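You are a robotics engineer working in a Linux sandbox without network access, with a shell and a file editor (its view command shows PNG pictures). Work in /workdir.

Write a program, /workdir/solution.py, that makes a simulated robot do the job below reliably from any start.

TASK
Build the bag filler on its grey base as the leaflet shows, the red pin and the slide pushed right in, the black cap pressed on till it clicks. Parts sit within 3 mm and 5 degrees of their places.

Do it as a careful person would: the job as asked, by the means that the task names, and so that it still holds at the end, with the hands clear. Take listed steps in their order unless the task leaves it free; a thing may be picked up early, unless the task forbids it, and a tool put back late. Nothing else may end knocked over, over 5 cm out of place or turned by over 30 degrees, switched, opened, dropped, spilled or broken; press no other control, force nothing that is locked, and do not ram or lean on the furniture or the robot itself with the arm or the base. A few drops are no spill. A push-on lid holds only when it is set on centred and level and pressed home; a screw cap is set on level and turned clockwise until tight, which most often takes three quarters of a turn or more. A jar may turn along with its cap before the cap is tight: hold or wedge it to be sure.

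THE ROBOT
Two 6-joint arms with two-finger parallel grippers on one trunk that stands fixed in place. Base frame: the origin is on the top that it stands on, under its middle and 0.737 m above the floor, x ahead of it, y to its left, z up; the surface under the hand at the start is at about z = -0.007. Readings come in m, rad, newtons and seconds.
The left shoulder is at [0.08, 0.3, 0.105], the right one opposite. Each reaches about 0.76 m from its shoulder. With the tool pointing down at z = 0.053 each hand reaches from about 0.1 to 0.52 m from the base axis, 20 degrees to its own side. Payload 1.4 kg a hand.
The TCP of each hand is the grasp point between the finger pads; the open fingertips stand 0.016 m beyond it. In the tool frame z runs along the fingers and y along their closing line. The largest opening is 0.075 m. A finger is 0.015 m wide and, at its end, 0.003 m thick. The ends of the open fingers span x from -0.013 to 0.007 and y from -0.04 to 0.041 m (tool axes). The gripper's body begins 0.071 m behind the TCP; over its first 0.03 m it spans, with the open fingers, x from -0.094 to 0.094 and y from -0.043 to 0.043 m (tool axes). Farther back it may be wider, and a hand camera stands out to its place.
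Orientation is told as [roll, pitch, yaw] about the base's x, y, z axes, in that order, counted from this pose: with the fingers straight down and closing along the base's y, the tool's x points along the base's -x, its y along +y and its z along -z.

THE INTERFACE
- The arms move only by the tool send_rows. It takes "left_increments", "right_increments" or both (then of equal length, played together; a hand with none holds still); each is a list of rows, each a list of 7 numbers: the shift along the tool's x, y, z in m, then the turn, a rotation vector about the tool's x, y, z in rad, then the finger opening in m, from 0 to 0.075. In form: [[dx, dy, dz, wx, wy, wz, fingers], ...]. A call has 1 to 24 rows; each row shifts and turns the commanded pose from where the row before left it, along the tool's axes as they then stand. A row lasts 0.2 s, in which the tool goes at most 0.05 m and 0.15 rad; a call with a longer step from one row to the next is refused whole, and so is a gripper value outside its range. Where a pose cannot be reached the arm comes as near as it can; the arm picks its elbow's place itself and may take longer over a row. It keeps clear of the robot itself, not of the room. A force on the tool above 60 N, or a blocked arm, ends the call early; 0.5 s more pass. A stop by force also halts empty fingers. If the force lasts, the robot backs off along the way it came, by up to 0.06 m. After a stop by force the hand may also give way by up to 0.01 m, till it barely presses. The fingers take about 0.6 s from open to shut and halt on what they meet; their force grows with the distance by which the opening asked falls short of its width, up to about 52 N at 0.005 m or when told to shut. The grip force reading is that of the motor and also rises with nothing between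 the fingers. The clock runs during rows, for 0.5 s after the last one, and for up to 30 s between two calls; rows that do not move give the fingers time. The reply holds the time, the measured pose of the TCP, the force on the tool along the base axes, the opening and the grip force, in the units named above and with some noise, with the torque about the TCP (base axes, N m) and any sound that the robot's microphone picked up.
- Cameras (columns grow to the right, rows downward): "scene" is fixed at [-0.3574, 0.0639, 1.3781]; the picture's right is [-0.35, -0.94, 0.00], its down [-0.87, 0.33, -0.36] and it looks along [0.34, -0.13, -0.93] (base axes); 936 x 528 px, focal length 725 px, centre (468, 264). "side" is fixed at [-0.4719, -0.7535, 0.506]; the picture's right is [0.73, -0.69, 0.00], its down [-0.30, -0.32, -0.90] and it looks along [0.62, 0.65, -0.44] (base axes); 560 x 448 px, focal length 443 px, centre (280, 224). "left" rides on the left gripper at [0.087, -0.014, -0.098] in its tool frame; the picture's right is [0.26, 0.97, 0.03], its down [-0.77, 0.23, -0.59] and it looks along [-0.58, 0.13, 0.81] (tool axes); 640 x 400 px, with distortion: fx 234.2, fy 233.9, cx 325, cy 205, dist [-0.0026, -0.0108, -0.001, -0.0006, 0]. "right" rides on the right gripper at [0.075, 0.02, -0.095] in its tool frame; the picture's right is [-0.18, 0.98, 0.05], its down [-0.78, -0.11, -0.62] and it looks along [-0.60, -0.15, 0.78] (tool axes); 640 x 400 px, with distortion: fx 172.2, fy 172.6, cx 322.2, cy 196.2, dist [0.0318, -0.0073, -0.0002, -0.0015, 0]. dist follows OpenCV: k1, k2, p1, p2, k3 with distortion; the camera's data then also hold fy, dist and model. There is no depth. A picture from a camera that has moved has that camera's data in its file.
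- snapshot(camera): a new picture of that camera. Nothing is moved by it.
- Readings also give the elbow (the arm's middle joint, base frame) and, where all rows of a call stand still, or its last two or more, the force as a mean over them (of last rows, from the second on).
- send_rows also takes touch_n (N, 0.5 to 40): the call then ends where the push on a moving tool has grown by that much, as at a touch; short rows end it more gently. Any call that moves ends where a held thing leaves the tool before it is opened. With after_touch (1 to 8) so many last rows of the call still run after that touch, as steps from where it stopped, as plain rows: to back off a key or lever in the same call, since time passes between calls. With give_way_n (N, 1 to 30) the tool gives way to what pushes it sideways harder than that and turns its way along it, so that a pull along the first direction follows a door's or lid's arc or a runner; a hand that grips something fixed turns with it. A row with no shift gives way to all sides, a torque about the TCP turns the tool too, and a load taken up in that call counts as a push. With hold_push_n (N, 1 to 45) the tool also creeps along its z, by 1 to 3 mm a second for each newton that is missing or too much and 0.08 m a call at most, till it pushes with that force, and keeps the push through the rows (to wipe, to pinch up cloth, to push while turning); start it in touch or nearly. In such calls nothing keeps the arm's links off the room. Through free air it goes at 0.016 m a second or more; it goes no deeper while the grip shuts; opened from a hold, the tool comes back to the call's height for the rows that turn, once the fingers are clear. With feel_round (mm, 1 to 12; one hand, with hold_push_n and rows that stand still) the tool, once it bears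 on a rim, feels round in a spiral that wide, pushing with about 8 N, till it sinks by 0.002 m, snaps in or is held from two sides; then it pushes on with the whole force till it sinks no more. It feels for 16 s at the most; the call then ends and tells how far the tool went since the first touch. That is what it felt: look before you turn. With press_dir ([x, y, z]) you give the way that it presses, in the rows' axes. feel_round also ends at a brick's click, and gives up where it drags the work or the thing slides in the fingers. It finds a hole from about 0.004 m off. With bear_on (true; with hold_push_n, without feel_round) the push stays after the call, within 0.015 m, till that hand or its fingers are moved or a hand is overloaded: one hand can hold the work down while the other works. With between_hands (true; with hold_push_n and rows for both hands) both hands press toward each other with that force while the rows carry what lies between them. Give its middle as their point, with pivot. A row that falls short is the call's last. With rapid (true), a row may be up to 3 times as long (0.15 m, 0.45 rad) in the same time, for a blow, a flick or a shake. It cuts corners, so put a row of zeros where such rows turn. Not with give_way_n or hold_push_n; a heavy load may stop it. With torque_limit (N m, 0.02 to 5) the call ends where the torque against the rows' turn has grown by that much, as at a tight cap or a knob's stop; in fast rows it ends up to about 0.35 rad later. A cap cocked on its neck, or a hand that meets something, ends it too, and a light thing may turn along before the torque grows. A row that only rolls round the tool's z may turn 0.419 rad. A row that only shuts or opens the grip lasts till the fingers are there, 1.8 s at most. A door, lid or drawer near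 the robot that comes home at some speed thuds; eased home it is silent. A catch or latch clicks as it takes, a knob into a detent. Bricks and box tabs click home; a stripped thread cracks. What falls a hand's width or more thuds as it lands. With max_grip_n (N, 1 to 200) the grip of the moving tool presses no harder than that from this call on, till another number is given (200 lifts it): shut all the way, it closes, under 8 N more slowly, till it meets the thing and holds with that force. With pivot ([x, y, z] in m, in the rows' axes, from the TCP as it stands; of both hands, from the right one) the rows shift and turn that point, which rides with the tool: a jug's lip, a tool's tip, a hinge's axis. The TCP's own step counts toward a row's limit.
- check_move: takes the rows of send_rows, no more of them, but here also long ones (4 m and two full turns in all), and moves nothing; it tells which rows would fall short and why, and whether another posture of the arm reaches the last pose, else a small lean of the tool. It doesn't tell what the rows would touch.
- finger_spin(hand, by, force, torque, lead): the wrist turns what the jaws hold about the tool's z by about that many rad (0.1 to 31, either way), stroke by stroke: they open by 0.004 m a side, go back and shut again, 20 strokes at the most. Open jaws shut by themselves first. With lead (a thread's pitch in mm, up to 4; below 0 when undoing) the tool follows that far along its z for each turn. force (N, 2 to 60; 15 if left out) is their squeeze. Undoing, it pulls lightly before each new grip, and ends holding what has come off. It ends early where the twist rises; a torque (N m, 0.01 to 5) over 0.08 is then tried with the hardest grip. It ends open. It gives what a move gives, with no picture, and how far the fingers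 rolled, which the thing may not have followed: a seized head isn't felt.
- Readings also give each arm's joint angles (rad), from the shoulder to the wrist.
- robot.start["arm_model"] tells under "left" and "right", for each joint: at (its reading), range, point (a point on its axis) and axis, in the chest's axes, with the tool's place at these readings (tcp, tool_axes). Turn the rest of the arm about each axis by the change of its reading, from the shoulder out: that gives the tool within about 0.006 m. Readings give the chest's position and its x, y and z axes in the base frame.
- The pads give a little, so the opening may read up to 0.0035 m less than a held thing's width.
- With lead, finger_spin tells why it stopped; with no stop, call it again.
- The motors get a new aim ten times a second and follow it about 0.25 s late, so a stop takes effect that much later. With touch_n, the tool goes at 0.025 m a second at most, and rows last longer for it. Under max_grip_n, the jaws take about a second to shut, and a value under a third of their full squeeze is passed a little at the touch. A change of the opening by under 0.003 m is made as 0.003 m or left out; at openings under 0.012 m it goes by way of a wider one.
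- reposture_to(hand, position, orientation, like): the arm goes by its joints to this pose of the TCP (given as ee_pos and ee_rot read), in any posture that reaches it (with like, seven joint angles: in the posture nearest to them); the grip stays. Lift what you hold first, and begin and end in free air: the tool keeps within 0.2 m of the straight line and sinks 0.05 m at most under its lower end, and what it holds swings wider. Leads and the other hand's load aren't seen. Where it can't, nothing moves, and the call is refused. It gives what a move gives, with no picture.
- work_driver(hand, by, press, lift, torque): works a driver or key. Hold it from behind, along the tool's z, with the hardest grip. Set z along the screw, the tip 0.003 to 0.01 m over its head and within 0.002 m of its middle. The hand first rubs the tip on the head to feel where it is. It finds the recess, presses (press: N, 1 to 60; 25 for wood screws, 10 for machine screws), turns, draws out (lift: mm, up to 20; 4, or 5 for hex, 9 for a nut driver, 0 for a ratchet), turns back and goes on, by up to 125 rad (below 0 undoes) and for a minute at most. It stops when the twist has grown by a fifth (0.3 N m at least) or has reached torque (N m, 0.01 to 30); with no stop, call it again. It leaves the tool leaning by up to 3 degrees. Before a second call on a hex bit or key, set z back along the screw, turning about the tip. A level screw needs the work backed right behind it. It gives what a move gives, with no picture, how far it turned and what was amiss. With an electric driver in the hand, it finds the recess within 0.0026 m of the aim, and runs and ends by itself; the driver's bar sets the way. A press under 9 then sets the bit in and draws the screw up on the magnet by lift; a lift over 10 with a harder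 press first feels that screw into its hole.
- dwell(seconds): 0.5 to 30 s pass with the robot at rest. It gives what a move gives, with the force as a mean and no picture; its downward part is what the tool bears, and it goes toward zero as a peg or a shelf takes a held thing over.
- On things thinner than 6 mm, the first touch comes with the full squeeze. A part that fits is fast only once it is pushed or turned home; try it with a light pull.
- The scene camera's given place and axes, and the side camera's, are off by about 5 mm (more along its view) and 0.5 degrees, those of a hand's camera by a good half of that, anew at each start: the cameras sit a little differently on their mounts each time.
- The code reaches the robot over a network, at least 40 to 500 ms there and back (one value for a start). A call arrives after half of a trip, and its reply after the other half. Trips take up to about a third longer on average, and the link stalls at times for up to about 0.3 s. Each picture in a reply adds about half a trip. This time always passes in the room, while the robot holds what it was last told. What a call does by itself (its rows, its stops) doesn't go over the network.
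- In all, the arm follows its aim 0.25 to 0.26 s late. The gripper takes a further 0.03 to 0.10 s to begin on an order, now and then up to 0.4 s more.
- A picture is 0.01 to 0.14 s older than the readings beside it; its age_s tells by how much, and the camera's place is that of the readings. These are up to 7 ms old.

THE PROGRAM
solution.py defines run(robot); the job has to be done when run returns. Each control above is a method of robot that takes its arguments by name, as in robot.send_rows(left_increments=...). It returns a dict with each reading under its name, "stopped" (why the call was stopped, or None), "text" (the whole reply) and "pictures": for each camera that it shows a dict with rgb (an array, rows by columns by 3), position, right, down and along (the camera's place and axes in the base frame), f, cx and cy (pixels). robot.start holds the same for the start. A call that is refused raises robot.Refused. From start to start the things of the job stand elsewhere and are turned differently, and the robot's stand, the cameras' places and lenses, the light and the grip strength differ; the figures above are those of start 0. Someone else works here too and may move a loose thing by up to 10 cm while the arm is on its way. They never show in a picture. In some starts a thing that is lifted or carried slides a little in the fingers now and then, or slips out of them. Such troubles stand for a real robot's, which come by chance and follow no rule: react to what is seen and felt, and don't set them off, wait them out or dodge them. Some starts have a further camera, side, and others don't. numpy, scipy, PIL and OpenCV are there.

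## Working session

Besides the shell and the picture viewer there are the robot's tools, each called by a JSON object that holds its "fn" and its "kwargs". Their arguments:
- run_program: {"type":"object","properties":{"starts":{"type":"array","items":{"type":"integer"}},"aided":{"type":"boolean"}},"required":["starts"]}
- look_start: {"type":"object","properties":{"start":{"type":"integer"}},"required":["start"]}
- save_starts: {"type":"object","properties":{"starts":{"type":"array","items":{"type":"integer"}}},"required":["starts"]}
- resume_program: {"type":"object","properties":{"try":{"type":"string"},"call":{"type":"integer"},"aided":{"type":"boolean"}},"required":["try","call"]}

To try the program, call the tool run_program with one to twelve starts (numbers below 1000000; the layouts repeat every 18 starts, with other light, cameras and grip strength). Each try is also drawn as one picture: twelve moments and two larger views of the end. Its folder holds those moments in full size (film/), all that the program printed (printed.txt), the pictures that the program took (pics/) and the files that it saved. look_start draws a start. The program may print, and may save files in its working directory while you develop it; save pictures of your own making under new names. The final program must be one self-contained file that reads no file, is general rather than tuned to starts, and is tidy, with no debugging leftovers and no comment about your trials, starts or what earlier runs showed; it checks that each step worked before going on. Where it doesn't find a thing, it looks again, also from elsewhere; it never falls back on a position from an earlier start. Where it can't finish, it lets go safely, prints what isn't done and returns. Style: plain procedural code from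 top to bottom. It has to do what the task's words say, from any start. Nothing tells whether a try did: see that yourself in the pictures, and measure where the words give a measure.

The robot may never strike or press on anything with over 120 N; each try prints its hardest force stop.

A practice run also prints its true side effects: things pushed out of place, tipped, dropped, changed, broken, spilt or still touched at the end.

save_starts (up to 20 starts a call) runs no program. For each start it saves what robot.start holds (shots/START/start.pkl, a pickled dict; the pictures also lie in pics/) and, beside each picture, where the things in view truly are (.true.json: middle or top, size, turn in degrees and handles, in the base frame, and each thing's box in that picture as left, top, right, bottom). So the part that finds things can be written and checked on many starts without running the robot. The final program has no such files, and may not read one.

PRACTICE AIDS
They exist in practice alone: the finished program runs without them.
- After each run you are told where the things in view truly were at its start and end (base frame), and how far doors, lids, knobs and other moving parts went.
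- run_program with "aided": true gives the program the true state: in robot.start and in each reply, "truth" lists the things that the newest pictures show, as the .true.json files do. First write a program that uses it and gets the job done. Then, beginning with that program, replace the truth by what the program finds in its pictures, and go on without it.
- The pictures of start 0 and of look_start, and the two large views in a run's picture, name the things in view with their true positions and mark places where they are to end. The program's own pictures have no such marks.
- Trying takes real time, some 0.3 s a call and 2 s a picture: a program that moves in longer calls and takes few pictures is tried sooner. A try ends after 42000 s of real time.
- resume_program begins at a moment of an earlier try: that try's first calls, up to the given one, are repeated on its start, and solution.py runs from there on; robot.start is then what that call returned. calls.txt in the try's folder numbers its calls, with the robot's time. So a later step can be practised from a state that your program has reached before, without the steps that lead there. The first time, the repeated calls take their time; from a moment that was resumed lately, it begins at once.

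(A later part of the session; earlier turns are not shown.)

View /workdir/v/a.png

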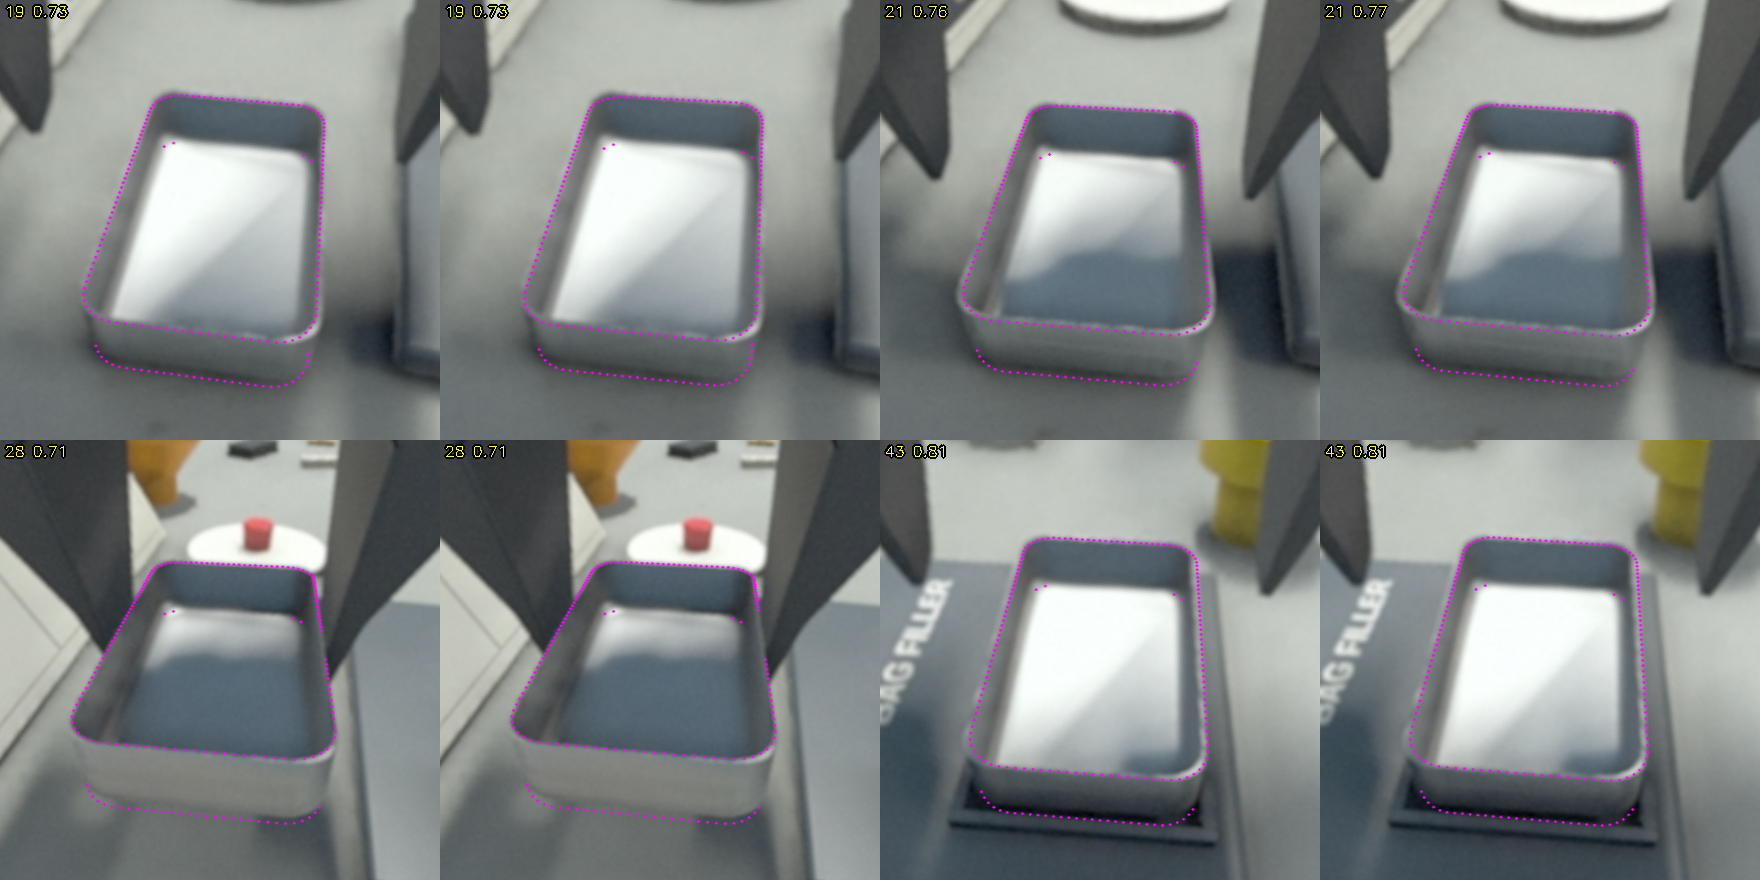

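```bash
cd /workdir; ls dev; cat dev/order.txt; wc -l dev/p*.py
```

```text
ba.pkl
ba.py
base0.py
build.py
err.py
fake0.py
fing.py
harness.py
kin0.py
lib.py
m1.py
m2.py
m3.py
order.txt
p0_head.py
p11_steps.py
p1_solids.py
p2_parts.py
p3_arm.py
p3a_cam.py
p4_world.py
p5_fit.py
p6_room.py
p7_move.py
p8_look.py
p9_grips.py
rect.py
shapes_par.py
sheet.py
t.py
t_ekf.py
t_plan.py
views0.py
x.npy
p0_head p1_solids p2_parts p3_arm p3a_cam p4_world p5_fit p6_room p7_move p8_look p9_grips p11_steps
   10 dev/p0_head.py
   40 dev/p11_steps.py
  189 dev/p1_solids.py
   75 dev/p2_parts.py
   60 dev/p3_arm.py
   46 dev/p3a_cam.py
  133 dev/p4_world.py
  144 dev/p5_fit.py
  118 dev/p6_room.py
  115 dev/p7_move.py
   55 dev/p8_look.py
  141 dev/p9_grips.py
 1126 total
```

```bash
cd /workdir/dev; cat p0_head.py p1_solids.py p2_parts.py p3_arm.py p3a_cam.py
```

```text
"""Builds the bag filler: dish, column, pin, head, cap, spout, slide, cover, hopper and lid, in the leaflet's order."""
import cv2
import numpy as np
from scipy.sparse.csgraph import dijkstra
from scipy.spatial import ConvexHull, cKDTree
from scipy.spatial.transform import Rotation

MM = 0.001


# ---------------------------------------------------------------- poses

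def turn(axis, angle):
    """Pose that turns about the x, y or z axis (0, 1, 2); many angles give many poses."""
    return pose_of(Rotation.from_rotvec(np.multiply.outer(angle, np.eye(3)[axis])).as_matrix())


def shift(x, y=None, z=None):
    return pose_of(np.eye(3), x if y is None else (x, y, z))


def pose_of(axes, origin=(0, 0, 0)):
    pose = np.tile(np.eye(4), np.broadcast_shapes(np.shape(axes)[:-2], np.shape(origin)[:-1]) + (1, 1))
    pose[..., :3, :3], pose[..., :3, 3] = axes, origin
    return pose


def inv(pose):
    return np.linalg.inv(pose)


def apply(pose, points):
    """Points in outer axes; for many poses, a list of points for each."""
    if pose.ndim > 2:
        return points @ np.swapaxes(pose[..., :3, :3], -1, -2) + pose[..., None, :3, 3]
    return np.asarray(points) @ pose[:3, :3].T + pose[:3, 3]


def unit(vectors):
    return vectors / np.maximum(np.linalg.norm(vectors, axis=-1, keepdims=True), 1e-12)


def nudged(pose, step):
    """The pose shifted by step[:3] and turned about its own origin by step[3:], in outer axes."""
    return pose_of(Rotation.from_rotvec(step[..., 3:]).as_matrix() @ pose[..., :3, :3], pose[..., :3, 3] + step[..., :3])


def between(pose, other):
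    """The step that nudges pose into other."""
    turned = Rotation.from_matrix(other[..., :3, :3] @ np.swapaxes(pose[..., :3, :3], -1, -2))
    return np.concatenate([other[..., :3, 3] - pose[..., :3, 3], turned.as_rotvec()], -1)


# ---------------------------------------------------------------- solids

def box(x0, x1, y0, y1, z0, z1):
    return np.array([[x, y, z] for x in (x0, x1) for y in (y0, y1) for z in (z0, z1)], float)


def frame(x, y, inner_x, inner_y, wall, z0, z1):
    """Four walls round an opening with the given half widths."""
    a, b = inner_x + wall, inner_y + wall
    return [box(x - a, x - inner_x, y - b, y + b, z0, z1), box(x + inner_x, x + a, y - b, y + b, z0, z1),
            box(x - a, x + a, y - b, y - inner_y, z0, z1), box(x - a, x + a, y + inner_y, y + b, z0, z1)]


def ring(centre, radius, axis=2, spacing=2.0, start=0.0, end=2 * np.pi):
    """Points and tangents along a circle."""
    count = int(max(10 * (end - start) / (2 * np.pi), radius * (end - start) / spacing) + 1.37)
    angle = start + (end - start) * (np.arange(count) + 0.5) / count
    u, v = np.eye(3)[(axis + 1) % 3], np.eye(3)[(axis + 2) % 3]
    cos, sin = np.cos(angle)[:, None], np.sin(angle)[:, None]
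    return np.add(centre, radius * (cos * u + sin * v)), cos * v - sin * u


def line(a, b, spacing=2.0):
    """Points and tangents along a straight edge."""
    a, b = np.asarray(a, float), np.asarray(b, float)
    count = int(np.linalg.norm(b - a) / spacing + 0.87) or 1
    return a + (b - a) * ((np.arange(count) + 0.5) / count)[:, None], np.tile(unit(b - a), (count, 1))


def thinned(points, spacing):
    return points[np.unique(np.round(points / spacing), axis=0, return_index=True)[1]]


def solid(blocks=(), turned=(), marks=(), spacing=2.0, plain=False):
    """A body of convex blocks (corner lists) and turned pieces (x, y, outline of radius and height).

    Sizes are given in mm. Marks are further visible edges with the way they face; plain blocks show no edges."""
    planes, edges = [], []
    for corners in blocks:
        faces = np.unique(ConvexHull(corners).equations.round(9), axis=0)
        planes.append(faces)
        on = np.abs(corners @ faces[:, :3].T + faces[:, 3]) < 1e-4
        edges += [line(corners[i], corners[j], spacing) for j in range(len(corners)) for i in range(j)
                  if (on[i] & on[j]).sum() > 1]
    cones = []
    for x, y, outline in turned:
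        for (r0, z0), (r1, z1) in zip(outline, outline[1:] + outline[:1]):
            if r0 > 0:
                edges.append(ring((x, y, z0), r0, 2, spacing))
            if r0 > 0 or r1 > 0:
                cones.append((x, y, r0, z0, r1, z1 + 1e-3 * (z1 == z0)))
    most = max([len(p) for p in planes] + [1])
    body = {"planes": np.array([np.resize(p, (most, 4)) for p in planes]).reshape(-1, most, 4) * [1, 1, 1, MM],
            "cones": np.array(cones).reshape(-1, 6) * MM, "spacing": spacing * MM,
            "turned": [(np.array([x, y]) * MM, np.array(outline) * MM) for x, y, outline in turned]}
    points, tangents, outward = np.zeros((3, 0, 3))
    if not plain:
        points, tangents = np.vstack([e[0] for e in edges]) * MM, np.vstack([e[1] for e in edges])
        u = unit(np.cross(tangents, [0.31, 0.53, 0.79]))
        angle = np.arange(24)[:, None, None] * np.pi / 12
        around = np.cos(angle) * u + np.sin(angle) * np.cross(tangents, u)
        free = distance(body, (points + 0.3 * MM * around).reshape(-1, 3)).reshape(24, -1) > 0
        keep = (np.abs(free.sum(0) - 12) > 1) & (free.sum(0) > 2)
        keep[[max(pair) for pair in cKDTree(points).query_pairs(0.3 * MM)]] = False
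        points, tangents, outward = points[keep], tangents[keep], unit((around * free[..., None]).sum(0))[keep]
    body["points"] = np.vstack([points] + [m[0] * MM for m, _ in marks])
    body["tangents"] = np.vstack([tangents] + [m[1] for m, _ in marks])
    body["outward"] = np.vstack([outward] + [np.broadcast_to(facing, m[0].shape) for m, facing in marks])
    hull = [c for c in blocks] + [ring((x, y, z), r, 2, r / 3 + 1)[0] for x, y, outline in turned for r, z in outline]
    body["corners"] = np.vstack(hull) * MM
    body["skin"] = thinned(np.vstack(list(blocks) + [e[0] for e in edges]), 4 * spacing) * MM
    body["middle"] = (body["corners"].min(0) + body["corners"].max(0)) / 2
    body["radius"] = np.linalg.norm(body["corners"] - body["middle"], axis=1).max()
    return body


def distance(body, points):
    """Signed distance of points from the body, a little too small near the corners of blocks."""
    result = np.full(len(points), np.inf)
    for planes in body["planes"]:
        height = planes[:, :3] @ points.T + planes[:, 3:]
        result = np.minimum(result, height.max(0))
    for centre, outline in body["turned"]:
        r, z = np.linalg.norm(points[:, :2] - centre, axis=1), points[:, 2]
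        nearest, inside = np.full(len(points), np.inf), np.zeros(len(points), bool)
        for (r0, z0), (r1, z1) in zip(outline, np.roll(outline, -1, 0)):
            if r0 > 0 or r1 > 0:
                t = np.clip(((r - r0) * (r1 - r0) + (z - z0) * (z1 - z0)) / ((r1 - r0) ** 2 + (z1 - z0) ** 2), 0, 1)
                nearest = np.minimum(nearest, np.hypot(r - r0 - t * (r1 - r0), z - z0 - t * (z1 - z0)))
                if z0 != z1:
                    inside ^= ((z0 > z) != (z1 > z)) & (r < r0 + (z - z0) * (r1 - r0) / (z1 - z0))
        result = np.minimum(result, np.where(inside, -nearest, nearest))
    return result


def first_hit(body, eye, rays):
    """How far along each ray from the eye the body begins, in lengths of that ray; inf where it is missed."""
    result = np.full(len(rays), np.inf)
    along = rays @ (body["middle"] - eye)
    near = np.sum((body["middle"] - eye) ** 2) - along ** 2 / np.sum(rays ** 2, 1) < body["radius"] ** 2 * 1.05
    rays, hit = rays[near], result[near]
    with np.errstate(divide="ignore", invalid="ignore"):
        if len(body["planes"]):
            rate = body["planes"][..., :3] @ rays.T + 1e-15
            t = -(body["planes"] @ np.r_[eye, 1])[..., None] / rate
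            enter, leave = np.where(rate < 0, t, 0).max(1), np.where(rate > 0, t, np.inf).min(1)
            hit = np.where(enter < leave, enter, np.inf).min(0)
        if len(body["cones"]):
            x, y, r0, z0, r1, z1 = body["cones"].T[..., None]
            slope = (r1 - r0) / (z1 - z0)
            r, dr = r0 + slope * (eye[2] - z0), slope * rays[:, 2]
            a = rays[:, 0] ** 2 + rays[:, 1] ** 2 - dr ** 2
            b = (eye[0] - x) * rays[:, 0] + (eye[1] - y) * rays[:, 1] - r * dr
            root = np.sqrt(b ** 2 - a * ((eye[0] - x) ** 2 + (eye[1] - y) ** 2 - r ** 2))
            for t in ((-b - root) / a, (-b + root) / a):
                z = eye[2] + t * rays[:, 2]
                hit = np.minimum(hit, np.where((t > 0) & ((z - z0) * (z - z1) <= 0), t, np.inf).min(0))
    result[near] = hit
    return result


def all_edges(body, eye):
    """Points, tangents and outward directions of the sharp edges and of the round outlines seen from the eye."""
    points, tangents, outward = [body["points"]], [body["tangents"]], [body["outward"]]
    for x, y, r0, z0, r1, z1 in body["cones"]:
        normal = unit(np.array([z1 - z0, r0 - r1]))
        if normal[0] > 0.05:
            cos = (normal[0] * r0 + normal[1] * (z0 - eye[2])) / (normal[0] * np.hypot(eye[0] - x, eye[1] - y) + 1e-9)
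            for side in (-1, 1) if abs(cos) < 1 else ():
                angle = np.arctan2(eye[1] - y, eye[0] - x) + side * np.arccos(cos)
                c, s = np.cos(angle), np.sin(angle)
                p, t = line((x + r0 * c, y + r0 * s, z0), (x + r1 * c, y + r1 * s, z1), body["spacing"])
                points.append(p)
                tangents.append(t)
                outward.append(np.tile([normal[0] * c, normal[0] * s, normal[1]], (len(p), 1)))
    return np.vstack(points), np.vstack(tangents), np.vstack(outward)


def unhidden(eye, points, things):
    """Which of the points the eye sees past the things, a list of (body, pose)."""
    seen = np.ones(len(points), bool)
    for body, pose in things:
        seen[seen] = first_hit(body, apply(inv(pose), eye), (points[seen] - eye) @ pose[:3, :3]) > 1
    return seen


# ---------------------------------------------------------------- the things, in mm, each in its own frame

UP, DOWN = np.array([0.0, 0, 1]), np.array([0.0, 0, -1])


def dish_edges(height, inset, facing):
    """The dish's rounded outline at one height; it faces outward where no other way is given."""
    radius, edges = 9.7 - inset, []
    for quarter, (x, y) in enumerate(((1, 1), (-1, 1), (-1, -1), (1, -1))):
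        edges.append(ring((35.3 * x, 18.3 * y, height), radius, 2, 2, quarter * np.pi / 2, (quarter + 1) * np.pi / 2))
    for s in (-1, 1):
        edges.append(line((35.3 * s, (inset - 28) * s, height), (-35.3 * s, (inset - 28) * s, height))[:2])
        edges.append(line(((45 - inset) * s, 18.3 * s, height), ((45 - inset) * s, -18.3 * s, height))[:2])
    return [(edge, unit(edge[0] * [1, 2, 0]) if facing is None else facing) for edge in edges]


def finger(side):
    """A finger, with its inner face at y = 0."""
    blade = [(-6, 0, 16), (6.5, 0, 16), (-6, 2.5, 16), (6.5, 2.5, 16), (-45, 0, -34), (6.7, 0, -14), (6.7, 7.5, -14),
             (-29, 7.5, -14), (6.7, 0, -34), (6.7, 15, -34), (-45, 13, -34)]
    root = [(-45, 0, -34), (6.7, 0, -34), (6.7, 15, -34), (-45, 13, -34), (7, 22.5, -51), (7, 28, -62), (7, 3, -62),
            (-70, 0, -62), (-70, 26, -62), (-60, 0, -52)]
    edges = [((-5.4, 0, 16), (-45.6, 1.3, -33.6)), ((6.5, 1.6, 16), (6.7, 7.1, -14)),
             ((6.7, 7.1, -14), (7.1, 22.2, -51.2)), ((7.1, 22.2, -51.2), (1.2, 28.1, -61)),
             ((-5.4, 0, 16), (6.5, 1.6, 16))] + [((1.2, 28.1, -61), (6.5, 5.1, -63.2))] * (side < 0)
    flip = np.array([1, side, 1])
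    return solid([blade * flip, root * flip], plain=True,
                 marks=[(line(a * flip, b * flip, 2.5), (20, 0, -20)) for a, b in edges])


BODY = {
    "base": solid([box(-85, 85, -82, 82, 0, 10.3)] + frame(-55.2, 35.2, 10.3, 10.3, 5.4, 10.3, 60)
                  + frame(20, -42, 46.8, 29.3, 2.2, 10.3, 13.5), spacing=3,
                  marks=[(ring((-55.2, 35.2 + 15.7 * s, 33.5), 3.3, 1), (0, s, 0)) for s in (-1, 1)]),
    "dish": solid([box(s * 43.6, s * 44.6, -22, 22, 0, 19.9) for s in (-1, 1)] + [box(-42, 42, -25, 25, 0, 1)]
                  + [box(-39, 39, s * 26.6, s * 27.6, 0, 19.9) for s in (-1, 1)], plain=True,
                  marks=dish_edges(20, 0.3, UP) + dish_edges(0, 0, None)),
    "column": solid([box(-10, 10, -10, 10, 0, 158), box(-15, 15, -15, 15, 100.6, 107.2)],
                    [(0, 0, [(0, 158), (5, 158), (5, 168), (0, 168)])],
                    marks=[(ring((0, 10 * s, 23), 3.3, 1), (0, s, 0)) for s in (-1, 1)]),
    "pin": solid(turned=[(0, 0, [(0, 0), (9, 0), (9, 15), (2.6, 15), (2.6, 50), (0.5, 54), (0, 54)])], spacing=1.5),
    "head": solid(frame(0, 0, 10.2, 10.2, 5.2, 22.2, 60)
                  + [box(15.4, 42.6, -9, 9, 22.2, 50), box(42.6, 108, -45, 47, 22.2, 31.8),
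                     box(42.6, 50.3, -45, 47, 31.8, 52.5), box(100.3, 108, -45, 47, 31.8, 52.5),
                     box(63, 87.6, -45, -38.5, 0, 22.2), box(63, 87.6, -57, -45, 0, 7)],
                  [(75.3, -77.2, [(17.8, 0), (26, 0), (26, 7), (17.8, 7)])]
                  + [(75.3 + x, 0, [(0, 52.5), (2.3, 52.5), (2.3, 62), (0, 64)]) for x in (-28.8, 28.8)], spacing=2.5),
    "cap": solid(turned=[(0, 0, [(0, 0), (14, 0), (14, 12.5), (12, 14), (0, 14)])], spacing=1.5),
    "spout": solid(turned=[(0, 0, [(14, 0), (16, 0), (16, 34), (27, 34), (27, 54), (24, 54), (24, 44.3), (14, 34.5)])]),
    "slide": solid([box(-24.2, 24.2, -45.6, 69, 0, 20.4), box(-29, 29, -57, -45.6, 0, 20.4),
                    box(-13.3, 13.3, -56.6, -45.6, 20.4, 42)],
                   marks=[(ring((0, 0, 20.4), 17.6), UP), (ring((0, 0, 0), 17.6), DOWN)]),
    "cover": solid([box(-36, 36, -30, 30, 0, 5.1)], [(0, 0, [(21.5, 5.1), (23.6, 5.1), (23.6, 22), (21.5, 22)])],
                   marks=[(ring((x, 0, 5.1), radius), UP) for x, radius in ((0, 18.9), (-28.7, 2.8), (28.7, 2.8))]),
    "hopper": solid(turned=[(0, 0, [(18, 0), (20, 0), (20, 28), (48, 60), (48, 84), (46, 84), (46, 61), (18, 29)])],
                    spacing=3),
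    "lid": solid(turned=[(0, 0, [(0, 0), (43, 0), (43, 6), (49, 6), (49, 9), (9.2, 9), (9.7, 28), (0, 28)])],
                 spacing=2.5),
    "board": solid([box(-110, 110, -140, 140, 0, 8), box(-54, 56, -21, 39, 8, 30), box(-82, -60, -108, -78, 8, 22)]
                   + frame(-71, 103, 10.8, 10.8, 7.2, 8, 30), spacing=6),
    "leaflet": solid([np.array([(x, y, z) for x in (-210, 210) for y, z in ((-96, 0), (28, 265), (96, 0))], float)],
                     spacing=10),
}
FINGER = {side: finger(side) for side in (-1, 1)}
PALM = solid([box(-96, 8, -50, 50, -92, -62), box(-77, -11, -33, 33, -200, -92)], plain=True, spacing=10)
CAMERA = solid([box(-20, 20, -20, 20, -25, 15)], plain=True, spacing=10)
ARM_LINKS = [solid([box(*sides)], plain=True, spacing=10) for sides in (
    (-40, 55, -42, 42, -110, 35), (-35, 35, -44, 44, -30, 295), (-40, 275, -35, 35, 20, 95), (-30, 105, -35, 35, -35, 75))]
STAND = [(solid(blocks, turned, plain=True, spacing=20), np.eye(4)) for blocks, turned in (
    ([], [(0, 0, [(0, -10), (54, -10), (54, 50), (42, 55), (42, 115), (0, 115)])]),
    ([np.vstack([box(-28, 18, -22, 22, 100, 101), box(-180, -128, -22, 22, 540, 541)])], []),
    ([box(-170, -55, -60, 60, 600, 715), box(-180, -128, -22, 22, 540, 600)], []),
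    ([box(18, 102, 190, 410, -10, 4)], []), ([box(18, 102, -410, -190, -10, 4)], []))]


# ---------------------------------------------------------------- the arms
# Joints, from the shoulder: swing, shoulder, elbow, wrist pitch, wrist yaw, roll. All functions take batches.

HANDS = {"left": 1.0, "right": -1.0}
OTHER = {"left": "right", "right": "left"}
LOWEST = np.array([-2.55, -1.0, -1.53, -1.53, -1.53, -2.05])
HIGHEST = np.array([2.55, 2.05, 1.48, 1.53, 1.53, 2.05])
AXES = (2, 1, 1, 1, 2, 0)
LINKS = np.array([[0, 0, 0], [0.02, 0, 0], [0, 0, 0.264], [0.245, 0, 0.06], [0.074, 0, 0], [0, 0, 0]])
TOOL = pose_of([[0, 0, 1], [0, 1, 0], [-1, 0, 0]], [0.1663, 0, -0.044])


def shoulder(hand):
    return np.array([0.06, 0.3 * HANDS[hand], 0.105])


def link_poses(hand, joints):
    """Poses of the six links and of the tool."""
    poses = [shift(shoulder(hand))]
    for link, axis, angle in zip(LINKS, AXES, np.moveaxis(joints, -1, 0)):
        step = np.tile(shift(link), np.shape(angle) + (1, 1))
        i, j = (axis + 1) % 3, (axis + 2) % 3
        step[..., i, i] = step[..., j, j] = np.cos(angle)
        step[..., j, i], step[..., i, j] = np.sin(angle), -np.sin(angle)
        poses.append(poses[-1] @ step)
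    return poses[1:] + [poses[-1] @ TOOL]


def tool_pose(hand, joints):
    return link_poses(hand, joints)[-1]


def joints_for(hand, poses):
    """Joint angles that give these tool poses, elbow up; nan where the arm is too short."""
    last = poses @ inv(TOOL)
    x, y, z = np.moveaxis(last[..., :3, 3] - shoulder(hand), -1, 0)
    swing = np.arctan2(y, x)
    cos, sin = np.cos(swing)[..., None], np.sin(swing)[..., None]
    ahead, across = cos * last[..., 0, :] + sin * last[..., 1, :], cos * last[..., 1, :] - sin * last[..., 0, :]
    pitch = (np.arctan2(-last[..., 2, 0], ahead[..., 0]) + 1.6) % (2 * np.pi) - 1.6
    r, z = np.hypot(x, y) - 0.02 - 0.074 * np.cos(pitch), z + 0.074 * np.sin(pitch)
    upper, lower = LINKS[2, 2], np.linalg.norm(LINKS[3])
    with np.errstate(invalid="ignore"):
        bend = np.arccos((r * r + z * z - upper ** 2 - lower ** 2) / (2 * upper * lower))
    lean = np.arctan2(r, z) - np.arctan2(lower * np.sin(bend), upper + lower * np.cos(bend))
    elbow = bend - np.arctan2(LINKS[3, 0], LINKS[3, 2])
    return np.stack([swing, lean, elbow, pitch - lean - elbow, np.arcsin(np.clip(across[..., 0], -1, 1)),
                     np.arctan2(-across[..., 2], across[..., 1])], -1)


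def joint_room(joints):
    """How far the joint nearest to an end of its range is from it."""
    return np.nan_to_num(np.minimum(joints - LOWEST, HIGHEST - joints).min(-1), nan=-1.0)


def read_pose(reply, hand):
    axes = Rotation.from_euler("xyz", reply[hand + "_ee_rot"]).as_matrix() @ np.diag([-1, 1, -1])
    return pose_of(axes, reply[hand + "_ee_pos"])


# ---------------------------------------------------------------- pictures

def view_of(picture):
    """A picture with its lens and the pose of its camera as reported."""
    axes = np.array([picture["right"], picture["down"], picture["along"]], float).T
    rgb = picture["rgb"].astype(np.float32)
    return {"rgb": rgb, "tone": np.sqrt(cv2.GaussianBlur(rgb, (0, 0), 0.6) + 8) * 8,
            "pose": pose_of(Rotation.from_matrix(axes).as_matrix(), picture["position"]),
            "f": np.array([picture["f"], picture.get("fy", picture["f"])]),
            "centre": np.array([picture["cx"], picture["cy"]]) - 0.5, "dist": picture.get("dist", np.zeros(5))}


def project(view, points):
    """Pixels of points given in the camera's frame."""
    k1, k2, p1, p2, k3 = view["dist"]
    depth = np.maximum(points[..., 2], 1e-4)
    x, y = points[..., 0] / depth, points[..., 1] / depth
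    r2 = np.minimum(x * x + y * y, 6.0)
    gain = 1 + r2 * (k1 + r2 * (k2 + r2 * k3))
    bent = np.stack([x * gain + 2 * p1 * x * y + p2 * (r2 + 2 * x * x),
                     y * gain + 2 * p2 * x * y + p1 * (r2 + 2 * y * y)], -1)
    return bent * view["f"] + view["centre"]


def in_picture(view, pixels, border=3):
    return np.all((pixels > border) & (pixels < np.array(view["rgb"].shape[1::-1]) - 1 - border), -1)


def sample(image, pixels):
    pixels = np.clip(pixels, -9999, 9999).astype(np.float32)
    return cv2.remap(image, pixels[..., 0], pixels[..., 1], cv2.INTER_CUBIC, borderMode=cv2.BORDER_REPLICATE)


def edge_offsets(view, pixels, normals, span):
    """Along each normal: the offsets, in pixels, of the edges in the picture, and their strengths from 0 to 1."""
    steps = np.arange(-span - 1, span + 1.01, 0.5)
    along = normals[:, ::-1] * [1, -1]
    colours = sum(sample(view["tone"], (pixels + side * along)[:, None] + steps[:, None] * normals[:, None])
                  for side in (-1.2, 0, 1.2)) / 3
    slope = np.linalg.norm(colours[:, 2:] - colours[:, :-2], axis=2)
    left, middle, right = slope[:, :-2], slope[:, 1:-1], slope[:, 2:]
    peak = (middle > left) & (middle >= right)
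    offsets = steps[2:-2] + 0.25 * np.clip((left - right) / np.minimum(left - 2 * middle + right, -1e-6), -1, 1)
    return offsets, peak * middle ** 2 / (middle ** 2 + 3.0 ** 2)
```

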